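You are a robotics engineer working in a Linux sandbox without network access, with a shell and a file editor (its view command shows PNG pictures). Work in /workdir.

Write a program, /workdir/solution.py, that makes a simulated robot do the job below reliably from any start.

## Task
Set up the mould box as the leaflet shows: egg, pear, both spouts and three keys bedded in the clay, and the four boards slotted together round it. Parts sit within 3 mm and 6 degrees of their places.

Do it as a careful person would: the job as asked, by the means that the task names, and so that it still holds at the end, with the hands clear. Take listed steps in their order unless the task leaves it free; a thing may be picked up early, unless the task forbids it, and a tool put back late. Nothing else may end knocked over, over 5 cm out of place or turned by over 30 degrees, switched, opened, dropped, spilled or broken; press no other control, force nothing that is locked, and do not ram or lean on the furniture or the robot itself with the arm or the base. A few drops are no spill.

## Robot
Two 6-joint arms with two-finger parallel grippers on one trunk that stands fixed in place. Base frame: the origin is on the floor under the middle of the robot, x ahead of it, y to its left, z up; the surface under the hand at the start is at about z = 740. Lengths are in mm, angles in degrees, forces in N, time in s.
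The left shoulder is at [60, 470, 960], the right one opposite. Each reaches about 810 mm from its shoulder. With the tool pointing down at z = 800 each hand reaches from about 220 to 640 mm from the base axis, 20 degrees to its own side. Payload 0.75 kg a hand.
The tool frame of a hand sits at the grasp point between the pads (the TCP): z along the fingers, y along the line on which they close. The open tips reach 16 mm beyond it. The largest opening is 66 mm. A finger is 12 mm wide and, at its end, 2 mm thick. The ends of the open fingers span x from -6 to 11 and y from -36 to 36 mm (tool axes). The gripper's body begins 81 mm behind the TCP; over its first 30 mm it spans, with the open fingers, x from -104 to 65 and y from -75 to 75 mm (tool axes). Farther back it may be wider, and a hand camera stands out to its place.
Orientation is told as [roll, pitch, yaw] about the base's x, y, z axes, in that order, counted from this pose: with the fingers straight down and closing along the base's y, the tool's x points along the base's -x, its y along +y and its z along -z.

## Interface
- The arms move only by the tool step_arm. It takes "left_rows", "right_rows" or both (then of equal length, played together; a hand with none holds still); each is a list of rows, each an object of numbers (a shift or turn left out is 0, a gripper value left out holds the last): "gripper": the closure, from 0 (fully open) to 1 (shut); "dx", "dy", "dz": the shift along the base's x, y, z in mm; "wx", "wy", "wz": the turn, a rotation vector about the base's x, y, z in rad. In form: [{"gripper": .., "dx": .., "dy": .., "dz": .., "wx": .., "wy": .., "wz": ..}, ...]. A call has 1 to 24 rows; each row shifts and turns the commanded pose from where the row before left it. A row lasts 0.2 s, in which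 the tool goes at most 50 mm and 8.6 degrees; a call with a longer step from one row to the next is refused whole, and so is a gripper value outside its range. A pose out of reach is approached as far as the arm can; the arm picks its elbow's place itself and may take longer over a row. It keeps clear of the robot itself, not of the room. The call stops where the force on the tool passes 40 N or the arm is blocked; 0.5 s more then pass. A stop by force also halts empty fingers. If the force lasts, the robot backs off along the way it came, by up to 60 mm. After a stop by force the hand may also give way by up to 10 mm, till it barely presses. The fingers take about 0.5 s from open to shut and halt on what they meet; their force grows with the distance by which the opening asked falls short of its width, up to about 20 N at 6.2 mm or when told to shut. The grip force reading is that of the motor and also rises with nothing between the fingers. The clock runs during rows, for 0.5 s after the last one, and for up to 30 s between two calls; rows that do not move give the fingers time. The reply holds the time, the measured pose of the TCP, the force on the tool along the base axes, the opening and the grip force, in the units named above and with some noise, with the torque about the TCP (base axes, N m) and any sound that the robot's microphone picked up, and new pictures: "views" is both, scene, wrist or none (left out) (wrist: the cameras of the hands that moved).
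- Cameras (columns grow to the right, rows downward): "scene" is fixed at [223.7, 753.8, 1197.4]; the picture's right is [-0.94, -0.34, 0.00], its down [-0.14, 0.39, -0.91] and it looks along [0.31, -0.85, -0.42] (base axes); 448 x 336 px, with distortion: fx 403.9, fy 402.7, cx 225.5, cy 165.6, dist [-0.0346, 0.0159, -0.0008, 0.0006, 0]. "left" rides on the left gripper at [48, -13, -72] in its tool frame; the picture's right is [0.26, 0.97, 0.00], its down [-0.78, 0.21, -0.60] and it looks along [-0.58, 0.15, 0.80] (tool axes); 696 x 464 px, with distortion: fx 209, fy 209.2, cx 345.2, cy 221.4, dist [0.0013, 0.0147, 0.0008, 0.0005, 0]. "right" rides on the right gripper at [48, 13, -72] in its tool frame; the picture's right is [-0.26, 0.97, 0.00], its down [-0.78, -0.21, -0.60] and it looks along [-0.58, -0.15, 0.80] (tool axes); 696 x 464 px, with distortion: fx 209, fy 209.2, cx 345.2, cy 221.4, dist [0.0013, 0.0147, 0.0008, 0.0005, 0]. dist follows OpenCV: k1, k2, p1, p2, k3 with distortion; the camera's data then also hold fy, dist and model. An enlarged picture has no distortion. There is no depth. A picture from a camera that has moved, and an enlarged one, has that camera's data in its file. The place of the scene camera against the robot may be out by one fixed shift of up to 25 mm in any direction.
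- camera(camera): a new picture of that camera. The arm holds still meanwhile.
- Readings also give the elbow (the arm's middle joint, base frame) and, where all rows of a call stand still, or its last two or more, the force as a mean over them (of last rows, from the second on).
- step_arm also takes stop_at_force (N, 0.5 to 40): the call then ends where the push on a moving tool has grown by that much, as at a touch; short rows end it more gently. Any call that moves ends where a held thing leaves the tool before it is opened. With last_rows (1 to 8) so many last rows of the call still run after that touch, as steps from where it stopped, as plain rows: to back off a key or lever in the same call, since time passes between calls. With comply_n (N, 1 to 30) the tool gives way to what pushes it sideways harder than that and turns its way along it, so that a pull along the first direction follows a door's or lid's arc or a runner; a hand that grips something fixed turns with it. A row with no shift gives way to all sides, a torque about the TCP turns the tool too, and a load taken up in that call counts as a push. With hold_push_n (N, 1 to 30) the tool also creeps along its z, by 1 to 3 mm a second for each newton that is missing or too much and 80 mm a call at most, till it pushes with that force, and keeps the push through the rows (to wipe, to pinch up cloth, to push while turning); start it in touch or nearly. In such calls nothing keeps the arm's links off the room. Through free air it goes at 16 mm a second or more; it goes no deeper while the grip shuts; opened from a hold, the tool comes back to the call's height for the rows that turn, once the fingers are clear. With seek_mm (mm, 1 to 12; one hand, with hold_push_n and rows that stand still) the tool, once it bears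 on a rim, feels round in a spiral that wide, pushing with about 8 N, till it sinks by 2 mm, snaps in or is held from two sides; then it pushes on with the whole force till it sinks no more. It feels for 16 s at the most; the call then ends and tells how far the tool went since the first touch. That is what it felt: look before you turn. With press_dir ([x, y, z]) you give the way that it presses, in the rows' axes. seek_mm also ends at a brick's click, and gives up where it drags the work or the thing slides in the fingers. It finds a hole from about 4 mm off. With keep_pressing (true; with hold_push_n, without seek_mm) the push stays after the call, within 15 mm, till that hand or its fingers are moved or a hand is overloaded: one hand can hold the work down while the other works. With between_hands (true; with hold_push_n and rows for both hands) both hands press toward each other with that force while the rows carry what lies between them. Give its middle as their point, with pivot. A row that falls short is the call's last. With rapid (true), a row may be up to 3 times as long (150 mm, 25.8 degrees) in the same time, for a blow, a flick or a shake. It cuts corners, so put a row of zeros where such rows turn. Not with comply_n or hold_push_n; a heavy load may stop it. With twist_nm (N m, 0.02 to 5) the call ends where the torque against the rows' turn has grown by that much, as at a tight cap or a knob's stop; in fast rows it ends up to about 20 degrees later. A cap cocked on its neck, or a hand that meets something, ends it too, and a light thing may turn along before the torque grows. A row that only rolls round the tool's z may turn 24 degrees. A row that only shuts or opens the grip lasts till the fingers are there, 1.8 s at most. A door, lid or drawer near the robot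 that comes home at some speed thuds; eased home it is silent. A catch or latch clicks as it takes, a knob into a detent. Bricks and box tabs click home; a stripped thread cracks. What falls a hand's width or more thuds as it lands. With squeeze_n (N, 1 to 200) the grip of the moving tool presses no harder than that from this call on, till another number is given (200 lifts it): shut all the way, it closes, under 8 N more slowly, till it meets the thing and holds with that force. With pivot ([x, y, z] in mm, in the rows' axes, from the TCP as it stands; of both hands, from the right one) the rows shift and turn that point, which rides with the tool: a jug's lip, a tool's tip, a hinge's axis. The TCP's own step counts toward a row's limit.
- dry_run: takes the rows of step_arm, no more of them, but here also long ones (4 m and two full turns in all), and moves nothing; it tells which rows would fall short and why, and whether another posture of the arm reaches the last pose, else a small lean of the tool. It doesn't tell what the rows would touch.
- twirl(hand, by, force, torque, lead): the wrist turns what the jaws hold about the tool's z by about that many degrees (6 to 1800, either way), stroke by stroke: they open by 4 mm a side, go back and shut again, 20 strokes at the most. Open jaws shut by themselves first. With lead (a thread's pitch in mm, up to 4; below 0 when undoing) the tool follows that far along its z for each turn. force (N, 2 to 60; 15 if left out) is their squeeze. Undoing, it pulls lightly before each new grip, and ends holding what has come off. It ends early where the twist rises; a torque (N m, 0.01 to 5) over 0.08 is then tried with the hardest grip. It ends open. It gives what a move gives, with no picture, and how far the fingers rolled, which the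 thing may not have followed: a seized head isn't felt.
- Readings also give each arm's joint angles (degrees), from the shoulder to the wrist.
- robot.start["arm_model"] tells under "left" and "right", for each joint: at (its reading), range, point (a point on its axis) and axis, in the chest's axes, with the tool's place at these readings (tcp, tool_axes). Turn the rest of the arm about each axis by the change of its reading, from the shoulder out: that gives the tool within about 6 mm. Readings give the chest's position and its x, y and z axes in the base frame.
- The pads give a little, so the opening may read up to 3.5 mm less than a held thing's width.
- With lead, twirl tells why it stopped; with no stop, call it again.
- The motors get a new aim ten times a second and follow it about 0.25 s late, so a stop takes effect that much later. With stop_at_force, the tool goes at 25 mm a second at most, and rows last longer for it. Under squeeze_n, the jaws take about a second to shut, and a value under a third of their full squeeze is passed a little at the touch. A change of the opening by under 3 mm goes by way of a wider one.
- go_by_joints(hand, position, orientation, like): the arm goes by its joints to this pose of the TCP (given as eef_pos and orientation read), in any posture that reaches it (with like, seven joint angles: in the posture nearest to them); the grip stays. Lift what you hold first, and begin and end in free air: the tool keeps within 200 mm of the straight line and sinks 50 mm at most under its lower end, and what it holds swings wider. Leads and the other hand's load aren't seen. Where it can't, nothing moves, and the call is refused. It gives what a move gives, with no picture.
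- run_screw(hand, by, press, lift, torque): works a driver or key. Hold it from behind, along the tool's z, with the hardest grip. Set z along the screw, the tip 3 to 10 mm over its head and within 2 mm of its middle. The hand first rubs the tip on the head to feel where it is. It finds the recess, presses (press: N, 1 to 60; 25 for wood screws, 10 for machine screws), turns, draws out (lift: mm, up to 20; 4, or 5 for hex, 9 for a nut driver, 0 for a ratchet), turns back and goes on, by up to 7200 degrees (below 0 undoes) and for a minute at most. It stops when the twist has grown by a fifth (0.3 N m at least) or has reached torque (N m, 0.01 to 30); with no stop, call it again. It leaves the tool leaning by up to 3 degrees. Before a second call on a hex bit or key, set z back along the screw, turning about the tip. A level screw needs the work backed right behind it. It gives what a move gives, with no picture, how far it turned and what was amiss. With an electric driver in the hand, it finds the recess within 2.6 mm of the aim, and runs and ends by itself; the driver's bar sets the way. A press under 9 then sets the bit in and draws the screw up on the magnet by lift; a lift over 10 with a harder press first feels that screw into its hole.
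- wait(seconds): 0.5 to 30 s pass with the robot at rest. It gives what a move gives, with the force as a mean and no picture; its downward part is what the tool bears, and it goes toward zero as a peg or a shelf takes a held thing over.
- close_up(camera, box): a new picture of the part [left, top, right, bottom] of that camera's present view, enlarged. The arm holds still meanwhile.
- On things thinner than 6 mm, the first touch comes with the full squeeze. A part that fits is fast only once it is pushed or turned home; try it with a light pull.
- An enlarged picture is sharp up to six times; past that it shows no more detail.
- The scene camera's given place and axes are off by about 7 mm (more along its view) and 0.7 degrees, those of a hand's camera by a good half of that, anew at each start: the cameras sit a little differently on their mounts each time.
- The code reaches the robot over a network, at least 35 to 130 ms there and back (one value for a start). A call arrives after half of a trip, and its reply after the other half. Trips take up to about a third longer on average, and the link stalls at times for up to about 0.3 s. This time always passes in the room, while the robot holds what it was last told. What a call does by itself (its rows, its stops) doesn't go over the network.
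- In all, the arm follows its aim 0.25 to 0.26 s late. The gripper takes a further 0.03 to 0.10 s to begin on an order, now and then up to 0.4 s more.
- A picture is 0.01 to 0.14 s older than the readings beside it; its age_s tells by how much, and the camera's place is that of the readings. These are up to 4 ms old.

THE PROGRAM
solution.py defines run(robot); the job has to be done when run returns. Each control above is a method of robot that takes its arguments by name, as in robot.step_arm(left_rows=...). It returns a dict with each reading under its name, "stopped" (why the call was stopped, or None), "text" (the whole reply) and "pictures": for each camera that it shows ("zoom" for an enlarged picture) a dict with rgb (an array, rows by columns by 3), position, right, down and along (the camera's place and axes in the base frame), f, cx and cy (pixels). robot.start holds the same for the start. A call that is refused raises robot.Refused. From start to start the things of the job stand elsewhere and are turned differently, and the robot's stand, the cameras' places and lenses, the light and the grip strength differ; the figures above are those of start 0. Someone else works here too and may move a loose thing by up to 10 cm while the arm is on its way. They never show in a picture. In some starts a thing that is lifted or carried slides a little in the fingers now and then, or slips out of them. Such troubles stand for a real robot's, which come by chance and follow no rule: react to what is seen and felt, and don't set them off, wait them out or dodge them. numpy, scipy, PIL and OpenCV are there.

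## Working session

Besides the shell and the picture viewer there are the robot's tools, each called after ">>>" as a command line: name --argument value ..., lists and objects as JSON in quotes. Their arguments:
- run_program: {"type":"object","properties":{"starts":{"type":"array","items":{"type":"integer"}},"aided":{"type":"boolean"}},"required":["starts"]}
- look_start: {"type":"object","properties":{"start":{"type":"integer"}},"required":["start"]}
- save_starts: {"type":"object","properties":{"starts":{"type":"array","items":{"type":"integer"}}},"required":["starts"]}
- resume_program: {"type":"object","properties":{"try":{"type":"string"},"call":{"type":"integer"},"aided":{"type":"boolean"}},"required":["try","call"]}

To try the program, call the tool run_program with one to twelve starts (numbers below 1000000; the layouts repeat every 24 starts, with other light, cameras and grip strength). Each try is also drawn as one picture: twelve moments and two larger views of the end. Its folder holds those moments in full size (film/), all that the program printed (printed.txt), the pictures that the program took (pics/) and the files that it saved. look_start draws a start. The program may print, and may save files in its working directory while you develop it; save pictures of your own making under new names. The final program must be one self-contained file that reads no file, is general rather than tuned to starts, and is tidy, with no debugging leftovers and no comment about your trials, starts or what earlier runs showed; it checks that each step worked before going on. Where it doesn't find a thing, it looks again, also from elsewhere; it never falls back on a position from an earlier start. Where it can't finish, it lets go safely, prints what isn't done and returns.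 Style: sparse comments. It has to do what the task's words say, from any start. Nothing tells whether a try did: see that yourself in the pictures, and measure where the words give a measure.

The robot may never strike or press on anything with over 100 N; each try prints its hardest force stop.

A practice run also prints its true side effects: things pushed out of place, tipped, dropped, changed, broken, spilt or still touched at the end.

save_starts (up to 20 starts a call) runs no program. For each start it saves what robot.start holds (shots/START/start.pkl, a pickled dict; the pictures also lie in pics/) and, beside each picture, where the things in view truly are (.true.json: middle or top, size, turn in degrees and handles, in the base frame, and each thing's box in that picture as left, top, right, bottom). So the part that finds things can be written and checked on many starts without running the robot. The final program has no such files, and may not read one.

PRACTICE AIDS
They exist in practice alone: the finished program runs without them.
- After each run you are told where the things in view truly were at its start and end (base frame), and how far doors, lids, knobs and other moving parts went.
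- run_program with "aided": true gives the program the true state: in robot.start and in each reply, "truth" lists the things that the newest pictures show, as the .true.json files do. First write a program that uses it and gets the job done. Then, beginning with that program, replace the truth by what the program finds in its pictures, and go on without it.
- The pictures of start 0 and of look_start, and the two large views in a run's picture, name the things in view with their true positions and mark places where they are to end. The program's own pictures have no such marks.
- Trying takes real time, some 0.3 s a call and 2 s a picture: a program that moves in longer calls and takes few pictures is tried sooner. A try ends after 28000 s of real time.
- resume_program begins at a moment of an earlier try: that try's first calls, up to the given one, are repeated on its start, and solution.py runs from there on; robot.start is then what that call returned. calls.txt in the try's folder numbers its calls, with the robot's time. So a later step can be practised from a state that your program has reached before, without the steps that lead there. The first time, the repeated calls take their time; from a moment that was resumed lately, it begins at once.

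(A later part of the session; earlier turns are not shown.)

```bash
cd /workdir; sed -n 520,560p dev/p9_job.py; cat dev/p8_world.py
```

```text
        return all(self.occupant(index) and self.occupant(index).seated for index in range(count))

    def attempt(self, step):
        """A step that only eases the work or tidies up, so the job goes on without it."""
        try:
            self.persist(step, tries=3)
        except Trouble as error:
            print(f"Left as it is: {error}")
            self.persist(self.regroup, tries=2)

    def work(self):
        if not self.mould:
            self.take_stock(self.calibrate())
            self.detail = checkpoint(self, "a")
        if not self.occupant(BEDDED):
            self.persist(self.complete, BEDDED, tries=4)
            self.detail = checkpoint(self, "b")
            self.attempt(self.draw_rack)
        self.persist(self.complete, len(PLACES), tries=4)
        self.detail = checkpoint(self, "z")
        self.attempt(self.restore_rack)

    def stand_down(self):
        """Put down what is still held, and take the hands away."""
        for step in (self.recover, self.recover, *[functools.partial(self.park, arm) for arm in self.arms]):
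            with contextlib.suppress(Trouble, self.robot.Refused):
                step()


def run(robot):
    job = Job(robot)
    try:
        job.work()
    except (Trouble, robot.Refused) as error:
        print(f"Giving up: {error}")
    job.stand_down()
    missing = [kind for index, (kind, _) in enumerate(PLACES) if not (job.occupant(index) and job.occupant(index).seated)]
    print(f"Not in place: {', '.join(missing)}" if missing else "The mould box is set up.")


# ------------------------------------------------------ what the robot knows

# Where the hands look out from: x, y to the hand's own side, z, and the lean.
LOOKOUTS = ((340, 230, 1030, 0), (500, 230, 1020, 5), (520, 300, 1000, 25), (300, 430, 1000, -10),
            (400, 60, 1030, 10), (280, 150, 1000, -20), (500, 480, 1000, 15))
PARK = (330, 450, 1150, 15)
CLAY_MIDDLE = frame(40 * Z)
STOCK = collections.Counter(kind for kind, _ in PLACES)


class World:
    def __init__(self, robot):
        self.robot, self.arms = robot, [Arm(robot, hand) for hand in HANDS]
        self.arms[0].other, self.arms[1].other = self.arms[::-1]
        self.mould, self.rack, self.rack_home, self.filled = None, None, None, [0, 1, 2, 3]
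        data = robot.start["pictures"]["scene"]
        self.scene, self.scene_cast, self.scene_known = camera_frame(data), colour_cast(data["rgb"]), False
        self.things, self.fixtures, self.free = [], [PLATFORM], np.zeros(GRID.shape[:2], bool)
        self.lost, self.missed, self.eyes, self.tried = [], [], [], []

    def bodies(self, skip=None):
        held = [arm.held for arm in self.arms]
        return [t.body for t in (self.mould, self.rack, *self.things) if t and t is not skip and t not in held] + self.fixtures

    def riders(self, base):
        return [t for t in self.things if (t.place if base is self.mould else t.slot) is not None]

    def relocate(self, base, pose):
        for thing in self.riders(base):
            thing.pose = pose @ inv(base.pose) @ thing.pose
        base.pose = pose

    def forget(self, thing):
        """Give up a thing that is no longer where it was seen; with a board in the rack, at first the whole rack."""
        if thing.slot is None or thing.slot in self.missed:
            self.lost.append(thing)
            self.filled = [slot for slot in self.filled if slot != thing.slot]
        else:
            self.rack = None
            self.missed.append(thing.slot)
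        self.things = [t for t in self.things if t is not thing and (self.rack or t.slot is None)]

    def occupant(self, index):
        return next((thing for thing in self.things if thing.place == index), None)

    def admit(self, kind, pose):
        """Take note of a thing that has been found, which may be in a place of its kind."""
        thing = Thing(kind, pose)
        for index, (wanted, place) in enumerate(PLACES):
            shift, turn = offset(thing, self.mould.pose @ place)
            if wanted == kind and not self.occupant(index) and norm(shift) < 13 and turn < 20 * DEG:
                thing.place = index
        self.things.append(thing)

    def post(self, arm, x, y, z, lean):
        return frame((x, y * np.sign(SHOULDER[arm.hand][1]), z), hand_axes(0, lean * DEG))

    def park(self, arm):
        home = self.post(arm, *PARK)
        if norm(arm.target[:3, 3] - home[:3, 3]) > 20:
            arm.travel(home, self.bodies())

    def go(self, arm, T, gap=None):
        other = arm.other
        side, at = np.sign(SHOULDER[other.hand][1]), other.target[:3, 3]
        if side * (at[1] - T[1, 3]) < 330 or side * at[1] < 200 or at[2] < 950:
            self.park(other)
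        arm.travel(T, self.bodies(), gap)

    # Calibration

    def find_fingers(self, arm):
        """Correct the camera's place on the hand by where it sees the open fingers."""
        for lookout in LOOKOUTS:
            view = arm.look_at(apply(arm.pose, 2 * Z), 42)
            view.blockers = []
            fit = best_fit([view], fingers(view.gap), [view.tool @ frame(step) for step in (0 * X, 4 * X, -4 * X, 4 * Z, -4 * Z)],
                           [4, 4, 4, 0.005, 0.005, 0.005], 10)
            if fit.support > 0.6:
                arm.mount = inv(fit.pose) @ view.pose
                return
            self.go(arm, self.post(arm, *lookout))
        raise Trouble(f"the {arm.hand} camera doesn't show its fingers")

    def built(self):
        """The mould with what is known to sit in it."""
        return Group([(MOULD, np.eye(4))] + [(t.shape, inv(self.mould.pose) @ t.pose) for t in self.riders(self.mould) if t.seated])

    def fit_mould(self, view, guesses, rough=False):
        blockers = [t.body for t in self.things if not t.seated]
        sigma, reach = ([15, 15, 15, 0.05, 0.05, 0.07], 35) if rough else ([3, 3, 3, 0.012, 0.012, 0.015], 8)
        return best_fit([view], self.built(), guesses, sigma, reach, blockers, 40, 2 if rough else 0.7)

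    def search_mould(self, view):
        guesses = [pose @ frame(R=rot(Z * turn * np.pi / 2)) for pose in match_pattern([view], MOULD_PATTERN, 1) for turn in range(4)]
        return self.fit_mould(view, guesses, True) if guesses else None

    def solve(self, sightings):
        """The joints' zero errors, and the mould's place on the table, that explain all sightings of it."""
        def adopt(x):
            for arm, part in zip(self.arms, x[3:].reshape(2, 12)):
                arm.offsets, arm.extra = part[:6], nudge(part[6:])
            return flat(*x[:3])

        def misses(x):
            back = inv(adopt(x) @ CLAY_MIDDLE)
            return np.concatenate([weight @ as_six(back @ arm.frame_at(q) @ arm.mount @ seen) for arm, q, seen, weight in sightings]
                                  + [x[3:] / scale[3:]])

        scale = np.r_[20, 20, 0.05, np.tile(np.r_[np.array([1.5, 1, 1.5, 3, 3, 4]) * DEG, 1, 1, 2, [0.5 * DEG] * 3], 2)]
        start = np.r_[self.mould.pose[:2, 3], heading(self.mould.pose[:3, 0]),
                      np.concatenate([np.r_[arm.offsets, as_six(arm.extra)] for arm in self.arms])]
        self.mould.pose = adopt(least_squares(misses, start, x_scale=scale, loss="soft_l1", f_scale=2.0, max_nfev=15).x)

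    def calibrate(self):
        views = []
        for number, lookout in enumerate(LOOKOUTS):
            for arm in self.arms:
                self.go(arm, self.post(arm, *lookout), OPEN)
                if number == 0:
                    self.find_fingers(arm)
                views.append(arm.look())
            scene = Picture(self.robot.camera(camera="scene")["pictures"]["scene"], self.scene, self.scene_cast)
            scene.blockers = self.arms[0].limbs + self.arms[1].limbs
            guesses = match_pattern(views + [scene], MOULD_PATTERN, 1)
            if guesses:
                self.mould = Thing("mould", guesses[0])
                try:
                    return views + self.study_mould()
                except Trouble:
                    self.mould = None
        raise Trouble("the mould was not found")

    def study_mould(self):
        views, sightings, tall = [], [], [(solid(((0, 900), (-700, 700), (0, TABLE + 100))), np.eye(4))]
        self.fixtures += tall
        try:
            for arm in self.arms:
                tried, count = [arm.goal], 0
                while count < 5:
                    frames, cost = viewpoints(arm, apply(self.mould.pose, 40 * Z), 240, self.bodies())
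                    if len(tried) > count + 4 or not len(frames):
                        raise Trouble("the mould doesn't show clearly")
                    q = inverse(arm.hand, frames)[0]
                    novelty = np.min([norm((q - other) * [2, 2, 2, 1.5, 1.5, 0.5]) for other in tried], 0)
                    choice = (cost - 4 * np.minimum(novelty, 1.3) * (count > 0) + 0.4 * abs(q - arm.goal).max(1)**2
                              + 5 * (novelty < 0.3)).argmin()
                    self.go(arm, frames[choice])
                    tried.append(arm.goal)
                    view = arm.look()
                    fit = self.fit_mould(view, [self.mould.pose], True) if count else None
                    if not fit or fit.support < 0.68:
                        fit = self.search_mould(view)
                    views.append(view)
                    if fit and fit.support > 0.62:
                        if sightings and angle(fit.pose[:3, 0], self.mould.pose[:3, 0]) > 30 * DEG:
                            continue
                        noise = fit.covariance + np.diag(np.r_[[0.7] * 3, [0.2 * DEG] * 3]**2)
                        sightings.append((arm, view.q, inv(view.pose) @ fit.pose @ CLAY_MIDDLE, np.linalg.inv(np.linalg.cholesky(noise))))
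                        if len(sightings) == 1:
                            self.mould.pose = fit.pose
                        self.solve(sightings)
                        count += 1
        finally:
            self.fixtures.pop()
        return views

    # Taking stock

    def level_under(self, view, pixel):
        for height, half in ((CLAY_TOP, (CLAY_X, CLAY_Y)), (SLATE_TOP, (110, 100))):
            if (abs(apply(inv(self.mould.pose), view.on_level(pixel, TABLE + height + 10))[:2]) < half).all():
                return TABLE + height
        return TABLE

    def shows(self, arm, point, radius):
        eye = arm.pose @ arm.mount
        p = apply(inv(eye), point)
        ring = point + radius * np.r_[np.eye(3), -np.eye(3)]
        return (norm(p) < 430 and (abs(p[:2]) < p[2] * np.array([1.1, 0.85])).all() and eye[2, 3] - point[2] > 0.75 * norm(p)
                and not hidden(eye[:3, 3], ring, [(fingers(round(arm.gap)), arm.pose)], 2).any())

    def face(self, point, distance):
        """Bring the handiest camera to look at a point, from another side than the last few times."""
        options = []
        for arm, far in itertools.product(self.arms, (distance, 1.4 * distance)):
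            frames, cost = viewpoints(arm, point, far, self.bodies())
            if len(frames) and not arm.held:
                cost = cost + abs(inverse(arm.hand, frames)[0] - arm.goal).max(1) + (far > distance)
                for eye in self.eyes[-2:]:
                    cost += 3 * np.exp(-(norm((frames @ arm.mount)[:, :3, 3] - eye) / 70)**2)
                options.append((cost.min(), arm, frames[cost.argmin()]))
        if not options:
            raise Trouble("no hand can look there")
        _, arm, T = min(options, key=lambda option: option[0])
        self.go(arm, T, OPEN)
        self.eyes.append((T @ arm.mount)[:3, 3])
        return arm

    def identify(self, view, kind, point, blockers):
        pixels = [pixel for _, pixel in blobs(view, kind)] or [view.project(point)]
        pixel = min(pixels, key=lambda pixel: norm(pixel - view.project(point)))
        fit = fit_resting(view, kind, pixel, self.level_under(view, pixel), blockers)
        return fit if fit.support > 0.7 and fit.seen > 2.5 * PARTS[kind].size else None

    def examine(self, kind, point):
        """The small part at this point, if there is one; from nearer by unless it shows well from where a hand is."""
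        def look(arm):
            return self.identify(arm.look_at(point, PARTS[kind].size + 22), kind, point, self.bodies())

        fits = [look(arm) for arm in self.arms if self.shows(arm, point, PARTS[kind].size)]
        if not any(fit and fit.support > 0.88 for fit in fits):
            with contextlib.suppress(Trouble):
                fits.append(look(self.face(point, 240)))
        return max(filter(None, fits), key=lambda fit: fit.support, default=None)

    def lacking(self, kind):
        return STOCK[kind] - sum(thing.kind == kind for thing in self.things)

    def gather_parts(self, views, refuted, least):
        for kind in PARTS:
            clues = []
            for view in views if self.lacking(kind) else ():
                for weight, pixel in blobs(view, kind):
                    point = view.on_level(pixel, self.level_under(view, pixel) + (SPOUT_HIGH if kind == "spout" else RESTS[kind][0][0]))
                    if not hidden(view.eye, point[None], [t.body for t in self.things if t.kind in BOARDS], 8)[0]:
                        clues.append((weight, point))
            ranked = [(sum(w for w, other in clues if norm(other - point) < 18) + weight, point) for weight, point in clues]
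            for weight, point in sorted(ranked, key=lambda clue: -clue[0]):
                known = [t.pose[:3, 3] for t in self.things if t.kind == kind] + refuted[kind]
                if not self.lacking(kind) or weight < least or any(norm(point - other) < 22 for other in known):
                    continue
                fit = self.examine(kind, point)
                if fit and all(norm(fit.pose[:3, 3] - t.pose[:3, 3]) > 14 for t in self.things):
                    self.admit(kind, fit.pose)
                else:
                    refuted[kind].append(point)

    def fit_rack(self, view, guesses):
        """The rack with the boards that should be in it; it looks much the same one slot along, so that is tried too."""
        shape = Group([(RACK, np.eye(4))] + [(BOARDS[RACKED[slot][0]], RACKED[slot][1]) for slot in self.filled])
        others = [t.body for t in (self.mould, *self.things) if t.slot is None]
        fit = best_fit([view], shape, [near for pose in guesses for near in around(pose, 14)], [10, 10, 3, 0.01, 0.01, 0.07], 20, others, 70)
        for _ in range(2):
            rivals = [best_fit([view], shape, [fit.pose @ flat(0, y, turn, 0)], [3, 3, 2, 0.01, 0.01, 0.02], 6, others, 70)
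                      for y in (-46, 0, 46) for turn in (0, np.pi)]
            fit = max([fit] + rivals, key=lambda fit: fit.seen * (fit.support - 0.4))
        return fit

    def sight_rack(self, guess):
        """Look at the rack from above; true if it is about there."""
        for _ in range(2):
            view = self.face(apply(guess, 50 * Z), 320).look()
            fit = self.fit_rack(view, [guess] + match_pattern([view], rack_pattern(self.filled), 2))
            guess, moved = flat(*fit.pose[:2, 3], heading(fit.pose[:3, 0])), norm(fit.pose[:2, 3] - guess[:2, 3])
            if moved < 35 or fit.support < 0.4:
                break
        if fit.support < 0.5 or fit.seen < 400:
            return False
        self.rack = Thing("rack", guess)
        self.rack_home = guess if self.rack_home is None else self.rack_home
        self.things = [t for t in self.things if t.slot is None] + [Thing(RACKED[s][0], guess @ RACKED[s][1], s) for s in self.filled]
        return True

    def gather_boards(self, views):
        return self.rack or any(map(self.sight_rack, match_pattern(views, rack_pattern(self.filled), 2)))

    def fit_prop(self, view, shape, guesses):
        """Note where the model rest or the key block is in the way, if it shows at one of these poses."""
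        others = [body for body in self.bodies() if body[0] is not shape]
        fit = best_fit([view], shape, guesses, [6, 6, 2, 0.005, 0.005, 0.06], 14, others)
        if fit.support > 0.65 and fit.seen > 150:
            self.fixtures = [body for body in self.fixtures if body[0] is not shape] + [(shape, flat(*fit.pose[:2, 3], heading(fit.pose[:3, 0])))]
        self.detail = log("prop", shape is KEY_BLOCK, fit.support, fit.seen, six(fit.pose)), overlay("prop%d" % (shape is KEY_BLOCK), view, [fit])

    def gather_props(self, views):
        spouts = [t.pose for t in self.things if t.kind == "spout" and abs(t.pose[2, 3] - TABLE - SPOUT_HIGH) < 4]
        rests = [flat(*pose[:2, 3], heading(pose[:3, 2]) - np.pi / 2) @ frame((-x, -y, 0)) for pose in spouts for x, y, _ in SPOUT_STANDS]
        blocks = [pose for pose in match_pattern(views, BLOCK_PATTERN, 5) if pose[1, 3] * self.rack_home[1, 3] < 0]
        for shape, guesses in ((MODEL_REST, rests), (KEY_BLOCK, blocks[:1])):
            if guesses:
                with contextlib.suppress(Trouble):
                    self.fit_prop(self.face(np.mean(guesses, 0)[:3, 3], 300).look(), shape, guesses)

    def hunt(self, kind, last):
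        """Look from several sides for a thing that has fallen or been moved near this pose."""
        wide, near, point = [], [], np.r_[last[:2, 3], TABLE + 30]
        while len(wide) < min(len(near) + 2, 4):
            arm = self.face(point, 300 if kind in BOARDS else 250)
            wide.append(arm.look())
            for shape, pose in self.fixtures[1:]:
                self.fit_prop(wide[-1], shape, [pose])
            for pose in swarm(wide[-2:], kind, self.bodies(), self.free, 1):
                point = pose[:3, 3]
                near.append(arm.look_at(point, SHAPES[kind].size + 40))
                fit = fit_fallen(near[-2:], kind, self.bodies(), self.free, last) if len(near) > 1 else None
                self.detail = hunted(self, kind, near[-2:], fit, wide[-2:])
                if fit and fit.support > 0.8 - 0.1 * (len(wide) - 2):
                    return self.admit(kind, fit.pose)

    def complete_stock(self):
        return self.rack and not any(map(self.lacking, STOCK))

    def take_stock(self, earlier=()):
        """Look round till every thing of the job is known."""
        while self.lost:
            thing = self.lost.pop()
            self.hunt(thing.kind, thing.pose)
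        views, refuted = list(earlier), {kind: [] for kind in STOCK}
        for view in views:
            view.refresh()
        for number in range(bool(earlier), len(LOOKOUTS)):
            if self.complete_stock():
                break
            for arm in self.arms:
                self.go(arm, self.post(arm, *LOOKOUTS[number]), OPEN)
                views.append(arm.look())
            self.free |= np.any([from_above(view, "table", 0)[0] > 0.6 for view in views], 0)
            self.gather_boards(views)
            self.gather_parts(views, refuted, 0.9 if number < 3 else 0.4 if number < 6 else 0.1)
            for kind in STOCK if self.rack and number in (3, 6) else ():
                for pose in swarm(views[-6:], kind, self.bodies(), self.free, 2) if self.lacking(kind) else ():
                    if self.lacking(kind):
                        self.hunt(kind, pose)
        if earlier and self.rack:
            self.gather_props(views)

    # Close looks

    def spectacle(self, arm):
        return 0.55 * apply(self.mould.pose, 30 * Z) + 0.45 * (arm.pose[:3, 3] - 30 * Z)

    def watch(self, arm):
        """Bring the other hand's camera to where it sees this hand's load from the side, and the mould with it."""
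        other, point, bodies = arm.other, self.spectacle(arm), self.bodies() + arm.limbs + [arm.held.body]
        if other.watching or other.held:
            return
        found = [viewpoints(other, point, distance, bodies, slant) for distance in (340, 440) for slant in (0.45, 0.9)]
        frames, cost = (np.concatenate(part) for part in zip(*found))
        sights = point - (frames @ other.mount)[:, :3, 3]
        elbow, wrist, tip = arm.joint_points
        spine = np.r_[np.linspace(elbow, wrist, 6), np.linspace(wrist, tip, 5)]
        apart = np.min([norm((frames @ [0, 0, -back, 1])[:, None, :3] - spine).min(1) for back in (0, 100, 200)], 0)
        cost += (12 * (1 - abs(unit(sights) @ arm.pose[:3, 1]))**2 + norm(sights) / 150 + beyond(unit(sights)[:, 2], -0.6, 0.1)
                 + beyond(-apart, -300, 30) + 0.3 * abs(inverse(other.hand, frames)[0] - other.goal).max(1))
        cost[(apart < 240) | (frames[:, 2, 3] < TABLE + 130)] = np.inf
        if np.isfinite(cost).any():
            other.travel(frames[cost.argmin()], bodies, OPEN)
            other.watching = True
            self.detail = log("watch", cost.min(), apart[cost.argmin()], sights[cost.argmin()], tool(frames[cost.argmin()]))

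    def from_aside(self, arm, mould):
        """The watching hand's picture, or else the fixed camera's, placed so that the mould has this pose; none if it's hidden."""
        other = arm.other
        if other.watching:
            picture, limbs = other.look_at(self.spectacle(arm), 135), arm.limbs
        else:
            data = enlarge(self.robot, "scene", self.scene, apply(mould, 55 * Z), 85 if self.scene_known else 130)
            picture, limbs = Picture(data, self.scene, self.scene_cast), arm.limbs + other.limbs
        own, rough = picture.blockers, not (other.watching or self.scene_known)
        picture.blockers = own + limbs
        fit = self.fit_mould(picture, around(mould, 20 if rough else 4), rough)
        if fit.support < 0.54 or fit.seen < 350:
            return []
        move = mould @ inv(fit.pose)
        picture.pose, picture.blockers = move @ picture.pose, [(shape, move @ pose) for shape, pose in own] + limbs
        if not other.watching:
            self.scene, self.scene_known = picture.pose, True
        return [picture]

    def sight_mould(self, view):
        """The mould's pose as this view has it."""
        fit = self.fit_mould(view, around(self.mould.pose, 4))
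        if fit.support < 0.6:
            fit = max([fit, self.fit_mould(view, around(self.mould.pose, 25), True), self.search_mould(view) or fit],
                      key=lambda fit: fit.support)
        if fit.support < 0.55 or fit.seen < 90:
            raise Trouble("the mould doesn't show clearly")
        self.relocate(self.mould, flat(*apply(fit.pose, 40 * Z)[:2], heading(fit.pose[:3, 0])))
        return fit.pose

    def fit_held(self, arm, views):
        """Update how the hand holds its thing: much as it was taken, unless it shows to have slid."""
        thing, tool = arm.held, arm.pose
        about = tool @ frame((PAD_X, 0, TIP - 3))
        sigma, loose = [2, 0.5, 2, 0.012, 0.03, 0.05], [3, 0.7, 3, 0.05, 0.12, 0.12]
        if thing.kind in BOARDS and not by_tab(thing.kind, arm.grasp):
            sigma, loose = [1.5, 0.5, 1.5, 0.012, 0.02, 0.012], [5, 0.5, 5, 0.012, 0.1, 0.012]
        if thing.kind == "key":
            sigma[3:] = 0.006, 0.008, 0.02
        best = Fit(views, thing.shape, tool @ inv(arm.taken), sigma, 5, self.bodies(), about)
        for x, z, pitch in ((0, 0, 0), (0, 0, 0.2), (0, 0, -0.2), (0, 5, 0), (5, 0, 0), (-5, 0, 0), (0, 0, 0.45), (0, 0, -0.45)):
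            if best.support < 0.8:
                start = about @ nudge(np.array([x, 0, z, 0, pitch, 0])) @ inv(about) @ tool @ inv(arm.grasp)
                fit = Fit(views, thing.shape, start, loose, 10, self.bodies(), about)
                pinched = apply(inv(fit.pose), about[:3, 3])
                if thing.shape.distance(pinched) < 0 and fit.support > best.support + 0.06 + norm(fit.shift[:3]) / 120:
                    best, arm.taken = fit, inv(fit.pose) @ tool
        if best.support < 0.45:
            raise Trouble(f"the {thing.kind} doesn't show in the hand")
        thing.pose, arm.grasp = best.pose, inv(best.pose) @ tool
        return best

    def refit(self, arm, thing):
        """Look again at a thing that is to be picked up."""
        others = self.bodies(thing)
        if thing.kind in BOARDS:
            guesses = around(thing.pose, 6) + around(thing.pose, 14)[1:]
            sigma = [3, 2, 0.5, 0.02, 0.005, 0.02] if thing.pose[2, 2] > 0.999 else [3, 2, 3, 0.03, 0.03, 0.03]
            fit = best_fit([arm.look()], thing.shape, guesses, sigma, 8, others, enough=0.75)
            fit = fit if fit.support > 0.5 else None
        else:
            view = arm.look_at(thing.pose[:3, 3], thing.shape.size + 22)
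            fit = self.identify(view, thing.kind, thing.pose[:3, 3], others)
            if not fit or fit.support < 0.9:
                guesses = [thing.pose] + ([frame(fit.pose[:3, 3], thing.pose[:3, :3])] if fit else [])
                local = best_fit([view], thing.shape, guesses, [3, 3, 3, 0.08, 0.08, 1e-3], 6, others)
                fit = local if local.support > (fit.support - 0.04 if fit else 0.62) else fit
        if not fit:
            self.forget(thing)
            raise Trouble(f"the {thing.kind} is not where it was")
        pose = nearest_turn(thing.kind, fit.pose, thing.pose)
        if thing.slot is not None:
            rack = pose @ inv(RACKED[thing.slot][1])
            self.relocate(self.rack, flat(*rack[:2, 3], heading(rack[:3, 0])))
        thing.pose = pose
        self.detail = log("refit support", fit.support, fit.seen)
```

```bash
cd /workdir; cat dev/p6_arm.py dev/p5_plan.py
```

```text
# --------------------------------------------------------------------- an arm

# How far each soft joint trails its command, and how far it gives to each newton metre.
STICK = np.array([0.25, 0.75, 0.42, 0.1, 0.1, 0.28]) * DEG
GIVE = np.array([0, 0.12, 0.2, 0.3, 0.45, 0]) * DEG


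def droop(hand, q):
    T, axes, points = forward(hand, q)
    weights = ((1, 7.8, 0.3 * points[1] + 0.7 * points[2]), (2, 7.4, (points[2] + points[4]) / 2), (4, 9.8, apply(T, -110 * Z)))
    return GIVE * sum((np.arange(6) <= last) * (np.cross(axes, points - at) @ Z) * weight / 1000 for last, weight, at in weights)


def camera_frame(data):
    u, _, v = np.linalg.svd(np.c_[data["right"], data["down"], data["along"]])
    return frame(data["position"], u @ v)


def stride(A, B, shift, turn):
    return max(norm(B[:3, 3] - A[:3, 3]) / shift, norm(rotvec(A[:3, :3].T @ B[:3, :3])) / turn)


def enlarge(robot, camera, pose, point, radius):
    """An enlarged picture of a ball of this radius."""
    data = robot.start["pictures"][camera]
    size, p = np.array(data["rgb"].shape[1::-1]), apply(inv(pose), point)
    half = np.clip(data["f"] * radius * norm(p) / max(p[2], 1)**2, size[1] / 12, size[1] / 2) * size / size[1]
    middle = np.clip(p[:2] / max(p[2], 1) * data["f"] + [data["cx"], data["cy"]], half, size - half)
    return robot.close_up(camera=camera, box=np.round(np.r_[middle - half, middle + half]).astype(int).tolist())["pictures"]["zoom"]


class View(Picture):
    """A picture from a hand's camera, placed by that arm's calibration."""

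    def __init__(self, arm, data):
        super().__init__(data, None, arm.cast)
        self.arm, self.gap, self.q = arm, round(arm.gap), arm.q
        self.refresh()

    def refresh(self):
        self.tool = self.arm.frame_at(self.q)
        self.pose, self.blockers = self.tool @ self.arm.mount, [(fingers(self.gap), self.tool)]


class Arm:
    """Joint values are as the motors read them; frames are where the tool truly is."""

    def __init__(self, robot, hand):
        self.robot, self.hand, self.other = robot, hand, None
        self.offsets, self.extra, self.trim, self.way = np.zeros(6), np.eye(4), np.zeros(6), np.zeros(6)
        self.held, self.grasp, self.taken, self.closure, self.samples, self.watching = None, None, None, 0.0, 0, False
        self.read(robot.start)
        self.lose_track()
        data = robot.start["pictures"][hand]
        self.mount = inv(forward(hand, self.q)[0]) @ camera_frame(data)
        self.cast = colour_cast(data["rgb"])

    def read(self, reply):
        R = Rotation.from_euler("xyz", reply[self.hand + "_orientation"], degrees=True).as_matrix() @ hand_axes(0)
        self.q = inverse(self.hand, frame(reply[self.hand + "_eef_pos"], R))[0]
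        self.gap, self.angles = reply[self.hand + "_finger_gap"], reply[self.hand + "_joint angles"]
        self.force = np.array(reply[self.hand + "_ft_force"]); self.moment = np.array(reply[self.hand + "_moment"]); self.detail = 0
        if self.held:
            self.held.pose = self.pose @ inv(self.grasp)

    def lose_track(self):
        self.goal, self.unsure = self.q, True
        self.aim = self.command(self.q)

    def frame_at(self, q):
        return forward(self.hand, q + self.offsets)[0] @ self.extra

    def joints(self, T):
        q, span = inverse(self.hand, T @ inv(self.extra))
        if span > LONGEST + 5 or (q < JOINT_LOW - 4 * DEG).any() or (q > JOINT_HIGH + 4 * DEG).any():
            raise Trouble(f"a pose is out of the {self.hand} arm's reach")
        return q - self.offsets

    @property
    def pose(self):
        return self.frame_at(self.q)

    @property
    def target(self):
        return self.frame_at(self.goal)

    @property
    def joint_points(self):
        """Elbow, wrist and grasp point."""
        return np.r_[forward(self.hand, self.q + self.offsets)[2][[2, 4]], [self.pose[:3, 3]]]

    @property
    def limbs(self):
        elbow, wrist, _ = self.joint_points
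        return [(FOREARM_SHAPE, frame(elbow, turn_onto(Z, wrist - elbow))), (HOUSING_SHAPE, self.pose), (fingers(round(self.gap)), self.pose)]

    def command(self, q):
        return forward(self.hand, q - droop(self.hand, q) + self.way * STICK + self.trim)[0]

    def send(self, rows, **options):
        for i in range(0, len(rows), 24):
            reply = self.robot.step_arm(**{self.hand + "_rows": rows[i:i + 24]}, **options)
            self.read(reply)
            self.other.read(reply)
            if reply["stopped"]:
                self.lose_track()
                raise Trouble(f"the {self.hand} arm stopped: {reply['stopped']}")

    def follow(self, path, hold=1, gap=None):
        """One row for each set of joints, with the joints' lag made up for."""
        rows = []
        for q in path:
            self.way = np.clip(self.way + (q - self.goal) / (0.1 * STICK), -1, 1)
            aim = self.command(q)
            count = int(stride(self.aim, aim, 48, 8.3 * DEG)) + 1
            step = np.r_[aim[:3, 3] - self.aim[:3, 3], rotvec(aim[:3, :3] @ self.aim[:3, :3].T)] / count
            rows += [dict(zip(("dx", "dy", "dz", "wx", "wy", "wz"), step.tolist())) for _ in range(count)]
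            self.goal, self.aim = q, aim
        if gap is not None:
            rows[0]["gripper"] = self.closure = float(np.clip(1 - gap / OPEN, 0, 1))
        self.send(rows + [{"dx": 0.0}] * hold)

    def grip(self, gap, steps=1):
        closure = float(np.clip(1 - gap / OPEN, 0, 1))
        self.send([{"gripper": c} for c in np.linspace(self.closure, closure, steps + 1)[1:].tolist()])
        self.closure = closure

    def straight(self, *frames, step=8.0):
        path, start = [], self.target
        for end in frames:
            count = int(stride(start, end, step, step / 300)) + 1
            path += [self.joints(blend(start, end, (i + 1) / count)) for i in range(count)]
            start = end
        return path

    def move(self, *frames, step=8.0, **options):
        self.follow(self.straight(*frames, step=step), **options)

    def arrive(self, T, onward, tolerance=1.0, tries=3):
        """Come to T with each joint already going the way that leads on by `onward`; repeat till it is met."""
        goal = self.joints(T)
        ahead = goal - self.joints(shifted(T, -unit(onward)))
        way = np.where(abs(ahead) > 0.004 * STICK, np.sign(ahead), np.where(self.way < 0, -1, 1))
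        start = goal - way * np.maximum(abs(ahead) * 8, 0.6 * STICK + 0.15 * DEG)
        for _ in range(tries):
            self.follow([(self.goal + start) / 2, start, start, *np.linspace(start, goal, 5)[1:]])
            miss = self.pose[:3, 3] - T[:3, 3]
            along = miss @ unit(onward)
            if norm(miss) > 11:
                raise Trouble(f"something is in the {self.hand} hand's way")
            if norm(miss - along * unit(onward)) < tolerance and abs(along) < 2 * tolerance \
                    and stride(self.pose, T, np.inf, 0.8 * DEG) < tolerance:
                return True
            self.learn()
        return False

    def learn(self, most=2 * DEG):
        """Each move ends a little off at random, so the misses are averaged."""
        self.samples += 1
        self.trim = np.clip(self.trim + max(1.4 / (self.samples + 1), 0.35) * (self.goal - self.q), -most, most)

    def slide(self, T, dip=0):
        """Go to T against a load, making up for what the arm gives; a pull lifts the hand by about `dip`."""
        start, self.unsure = self.target, True
        self.trim = self.trim + self.joints(lifted(start, -dip)) - self.goal
        count = int(stride(start, T, 12, 1)) + 1
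        for i in [*range(1, count + 1), count]:
            self.move(blend(start, T, i / count), step=3)
            if norm(self.pose[:3, 3] - self.target[:3, 3]) > 42:
                raise Trouble("something is in the way")
            self.learn(4.5 * DEG)

    def raised(self, q, height):
        T = lifted(self.frame_at(q), height)
        wrist = apply(T, -HAND * Z) - SHOULDER[self.hand]
        found = inverse(self.hand, shifted(T, -unit(wrist) * max(norm(wrist) - LONGEST + 6, 0)) @ inv(self.extra))[0] - self.offsets
        if found[4] > 12 * DEG and abs(found - q)[[3, 5]].max() < 35 * DEG and abs(found[5]) < JOINT_HIGH[5] + 3 * DEG:
            return found
        return q - height / 500 * np.eye(6)[1]

    def travel(self, T, bodies, gap=None):
        """Go to T by the lowest way that keeps the hand and its load off the bodies."""
        goal = self.joints(T)
        points = np.r_[HOUSING_POINTS, finger_points(round(max(self.gap, gap or 0)))]
        if self.held:
            shape = self.held.shape
            load = shape.edges[::6, :3] if self.held.kind in BOARDS else shape.tips[::3]
            points = np.r_[points, with_margin(apply(inv(self.grasp), load), 0)]
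        best = None
        for up, down in sorted(itertools.product((0, 35, 70, 110, 160), repeat=2), key=sum):
            stops = [self.goal, self.raised(self.goal, up), self.raised(goal, down), goal]
            path = np.concatenate([np.linspace(a, b, count, endpoint=False) for a, b, count in zip(stops, stops[1:], (5, 30, 5))] + [[goal]])
            frames = np.array([self.frame_at(q) for q in path])
            length = np.r_[0, np.cumsum([stride(a, b, 1, 0.25 * DEG) + 1e-6 for a, b in zip(frames, frames[1:])])]
            room = clearance(frames, points, bodies)
            wanted = np.minimum(25, np.minimum(room[0] - 2 + 0.15 * length, room[-1] - 2 + 0.15 * (length[-1] - length)))
            if best is None or (room - wanted).min() > best[0]:
                best = (room - wanted).min(), path, length
            if best[0] >= 0:
                break
        if best[0] < -12:
            raise Trouble(f"no clear way for the {self.hand} hand")
        _, path, length = best
        count = int(length[-1] / 27) + 3
        t = np.arange(1, count + 1) / count
        marks = length[-1] * (t - 0.07 * np.sin(2 * np.pi * t))
        self.trim, self.samples, self.watching = np.zeros(6), 0, False
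        self.follow(np.array([np.interp(marks, length, column) for column in path.T]).T, gap=gap)
        if room[-1] > 15 and (self.unsure or stride(self.pose, self.target, 8, 1.6 * DEG) > 1):
            self.synchronise()
        self.learn()

    def synchronise(self):
        """Rows only tell changes; this makes the commanded pose known again."""
        euler = Rotation.from_matrix(self.aim[:3, :3] @ hand_axes(0)).as_euler("xyz", degrees=True)
        try:
            self.read(self.robot.go_by_joints(hand=self.hand, position=self.aim[:3, 3].tolist(),
                                              orientation=euler.tolist(), like=list(self.angles)))
            self.unsure = False
        except self.robot.Refused:
            pass

    def look(self):
        return View(self, self.robot.camera(camera=self.hand)["pictures"][self.hand])

    def look_at(self, point, radius):
        return View(self, enlarge(self.robot, self.hand, self.pose @ self.mount, point, radius))


# ------------------------------------------------------------------- planning

LONGEST = 598.0
# Where a thing is pinched: the place on its axis, its width there, and how far the tips reach past it.
PINCH = {"egg": (5.0, 40, 5.0), "pear": (12.0, 42, 5.0), "spout": (1.0, 22, 1.5), "key": (0.5, 19, 2.5),
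         "long": (40.0, THICK, 20.0), "short": (40.0, THICK, 20.0)}
# How far a thing goes straight down into its place.
STROKE = {"egg": 20, "pear": 20, "spout": 15, "key": 20, "long": 45, "short": 85}
# The hand turned half round, with the pads where they were.
FLIP = frame(2 * PAD_X * X, rot(Z * np.pi))


def beyond(value, start, scale):
    return (np.maximum(value - start, 0) / scale)**2


def lifted(frames, height):
    frames = np.array(frames)
    frames[..., 2, 3] += height
    return frames


def strain(hand, frames):
    """How awkward these tool frames are for the arm; infinite where it can't take them."""
    q, span = inverse(hand, frames)
    room = np.minimum(q - JOINT_LOW, JOINT_HIGH - q).min(-1)
    cost = (beyond(span, 550, 25) + beyond(-q[..., 4], -35 * DEG, 12 * DEG) + beyond(q[..., 4], 100 * DEG, 8 * DEG)
            + beyond(abs(q[..., 3]), 60 * DEG, 30 * DEG) + beyond(-room, -12 * DEG, 7 * DEG))
    return np.where((span < LONGEST) & (room > 0) & (q[..., 4] > 15 * DEG) & (abs(q[..., 3]) < 115 * DEG), cost, np.inf)


def clearance(frames, points, bodies, floor=TABLE):
    """For each frame, the least room between its points (with their margins) and the bodies."""
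    room = np.zeros(len(frames))
    for i in range(0, len(frames), 200):
        part = frames[i:i + 200]
        placed = points[:, :3] @ part[:, :3, :3].transpose(0, 2, 1) + part[:, None, :3, 3]
        found = placed[..., 2] - floor
        for shape, pose in bodies:
            box = apply(pose, shape.tips)
            near = ((placed > box.min(0) - 35) & (placed < box.max(0) + 35)).all(-1)
            if near.any():
                found[near] = np.minimum(found[near], shape.distance(apply(inv(pose), placed[near])))
        room[i:i + 200] = (found - points[:, 3]).min(1)
    return room


def pinch(point, depth, pitch):
    """The tool at a point of a thing, closing along its y and tipped by pitch from its -z."""
    return frame(point, rot(Y * pitch) @ hand_axes(0)) @ frame((-PAD_X, 0, depth - TIP))


def board_grasps(board):
    """By the upper edge; a fallen board also by its lower edge or an end, or by a tab if it lies flat."""
    leans = np.arange(-56, 57, 7)
    edges = ([((x, 0, 20), pitch, beyond(abs(x), 0, 18)) for x in range(-48, 49, 12) for pitch in leans]
             + [((x, 0, -20), 180 + pitch, 12) for x in (-30, 0, 30) for pitch in leans[::2]]
             + [((board.half - 20, 0, -18 * board.up), 90 + pitch, 12) for pitch in leans[::2]])
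    tab = frame((board.half - TAB / 2, 0, 22 * board.up), ACROSS)
    return ([(pinch(point, 0, pitch * DEG), cost) for point, pitch, cost in edges]
            + [(tab @ pinch(0 * Z, 2, side * pitch * DEG), 12) for side in (-1, 1) for pitch in (30, 40, 46, 50, 54, 58, 62, 90, 120)])


@functools.cache
def grasps(kind):
    """The ways to hold a thing, as tool frames in its own, and what speaks against each."""
    if kind in BOARDS:
        ways = board_grasps(BOARDS[kind])
    else:
        z, _, depth = PINCH[kind]
        ways = [(pinch(z * Z, depth, pitch * DEG), 0) for pitch in (range(0, 151, 5) if kind == "key" else range(20, 161, 7))]
    frames = np.array([T @ flip for T, _ in ways for flip in (np.eye(4), FLIP)])
    costs = np.repeat([cost for _, cost in ways], 2)
    free = clearance(frames, HOUSING_POINTS, [(SHAPES[kind], np.eye(4))], -999) > 0
    return frames[free], costs[free]


def by_tab(kind, grasp):
    return (kind in BOARDS) & (abs(grasp[..., 0, 1]) > 0.7)


def hooks(side):
    """Tool frames in the mould's with one open finger behind a batten or in a bed, the opening, and their costs."""
    tip, gap, rolls = ((0, 65.3 * side[1], 22), 46, (14, 17, 20)) if side[1] else ((43 * side[0], 10, 32), 32, (0, 7, 14))
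    ways = list(itertools.product(rolls, range(-48, 49, 8), (np.eye(4), FLIP)))
    frames = np.array([frame(tip, np.c_[np.cross(side, Z), side, Z] @ rot(-X * roll * DEG)) @ pinch(gap / 2 * Y, 0, pitch * DEG) @ flip
                       for roll, pitch, flip in ways])
    room = clearance(frames, finger_points(gap), [(MOULD, np.eye(4))], 0) if side[1] else np.full(len(ways), 9.0)
    return frames, gap, beyond(-room, -2, 1.2) + [beyond(roll, 0, 20) for roll, _, _ in ways]


@functools.cache
def turns(kind, step=8):
    """The turns that leave a thing as it was."""
    return np.array([frame(R=rot(Z * a * DEG)) for a in range(0, 360, 180 if kind in BOARDS else step)])


def nearest_turn(kind, pose, like):
    options = pose @ turns(kind, 1)
    return options[(options[:, :3, :3] * like[:3, :3]).sum((1, 2)).argmax()]


def offset(thing, place):
    """A thing's shift from its place, and its turn."""
    pose = nearest_turn(thing.kind, thing.pose, place)
    return pose[:3, 3] - place[:3, 3], norm(rotvec(pose[:3, :3] @ place[:3, :3].T))


def backed(T, distance):
    return T @ frame(-distance * Z)


def rate(hand, kind, frames, bodies, placing):
    """The cost of taking or leaving a thing with the tool at these frames, and how much higher the fingers must stay."""
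    shape, frames = frames.shape[:-2], frames.reshape(-1, 4, 4)
    lean = np.arccos(np.clip(-frames[:, 2, 2], -1, 1))
    sight = np.arcsin(frames[:, 2, :3] @ unit(LENS - [PAD_X, 0, 10]))
    cost = beyond(lean, 0, 35 * DEG) + beyond(lean, 42 * DEG, 8 * DEG) + beyond(-sight, -50 * DEG, 18 * DEG if placing else 35 * DEG)
    cost[lean > 62 * DEG] = np.inf
    live = np.isfinite(cost)
    stroke = STROKE[kind] if placing else 30
    cost[live] += np.maximum(strain(hand, frames[live]), strain(hand, lifted(frames[live], stroke)))
    live, width = np.isfinite(cost), PINCH[kind][1]
    room = clearance(frames[live], HOUSING_POINTS, bodies)
    cost[live] += np.where(room > -3, beyond(-room, -8, 6), np.inf)
    live, raised = np.flatnonzero(np.isfinite(cost)), np.zeros(len(cost))
    points = np.r_[finger_points(width), finger_points(width + (6 if placing else 14))]
    best = np.full(len(live), np.inf)
    for height in range(0, 1 if kind in BOARDS else (9 if placing else 5) if kind == "key" else 15 if placing else 7, 2):
        shortfall = (height / (2 if not placing else 4 if kind == "key" else 6))**2
        still = np.flatnonzero(best > shortfall)
        room = clearance(lifted(frames[live[still]], height), points, bodies)
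        here = shortfall + np.where(room > -1, beyond(-room, -2, 1.5) if placing else beyond(-room, -5, 2.5), np.inf)
        raised[live[still[here < best[still]]]] = np.clip(height - room, 0, height)[here < best[still]]
        best[still] = np.minimum(best[still], here)
    cost[live] += best
    return cost.reshape(shape), raised.reshape(shape)


def rate_grasps(hand, kind, pose, bodies, placing):
    """For each grasp of a thing at this pose, its least cost and the tool's frame for that."""
    frames = pose @ turns(kind)[None] @ grasps(kind)[0][:, None]
    cost, raised = rate(hand, kind, frames, bodies, placing)
    return cost.min(1) + grasps(kind)[1] / 2, lifted(frames, raised)[np.arange(len(frames)), cost.argmin(1)]
```

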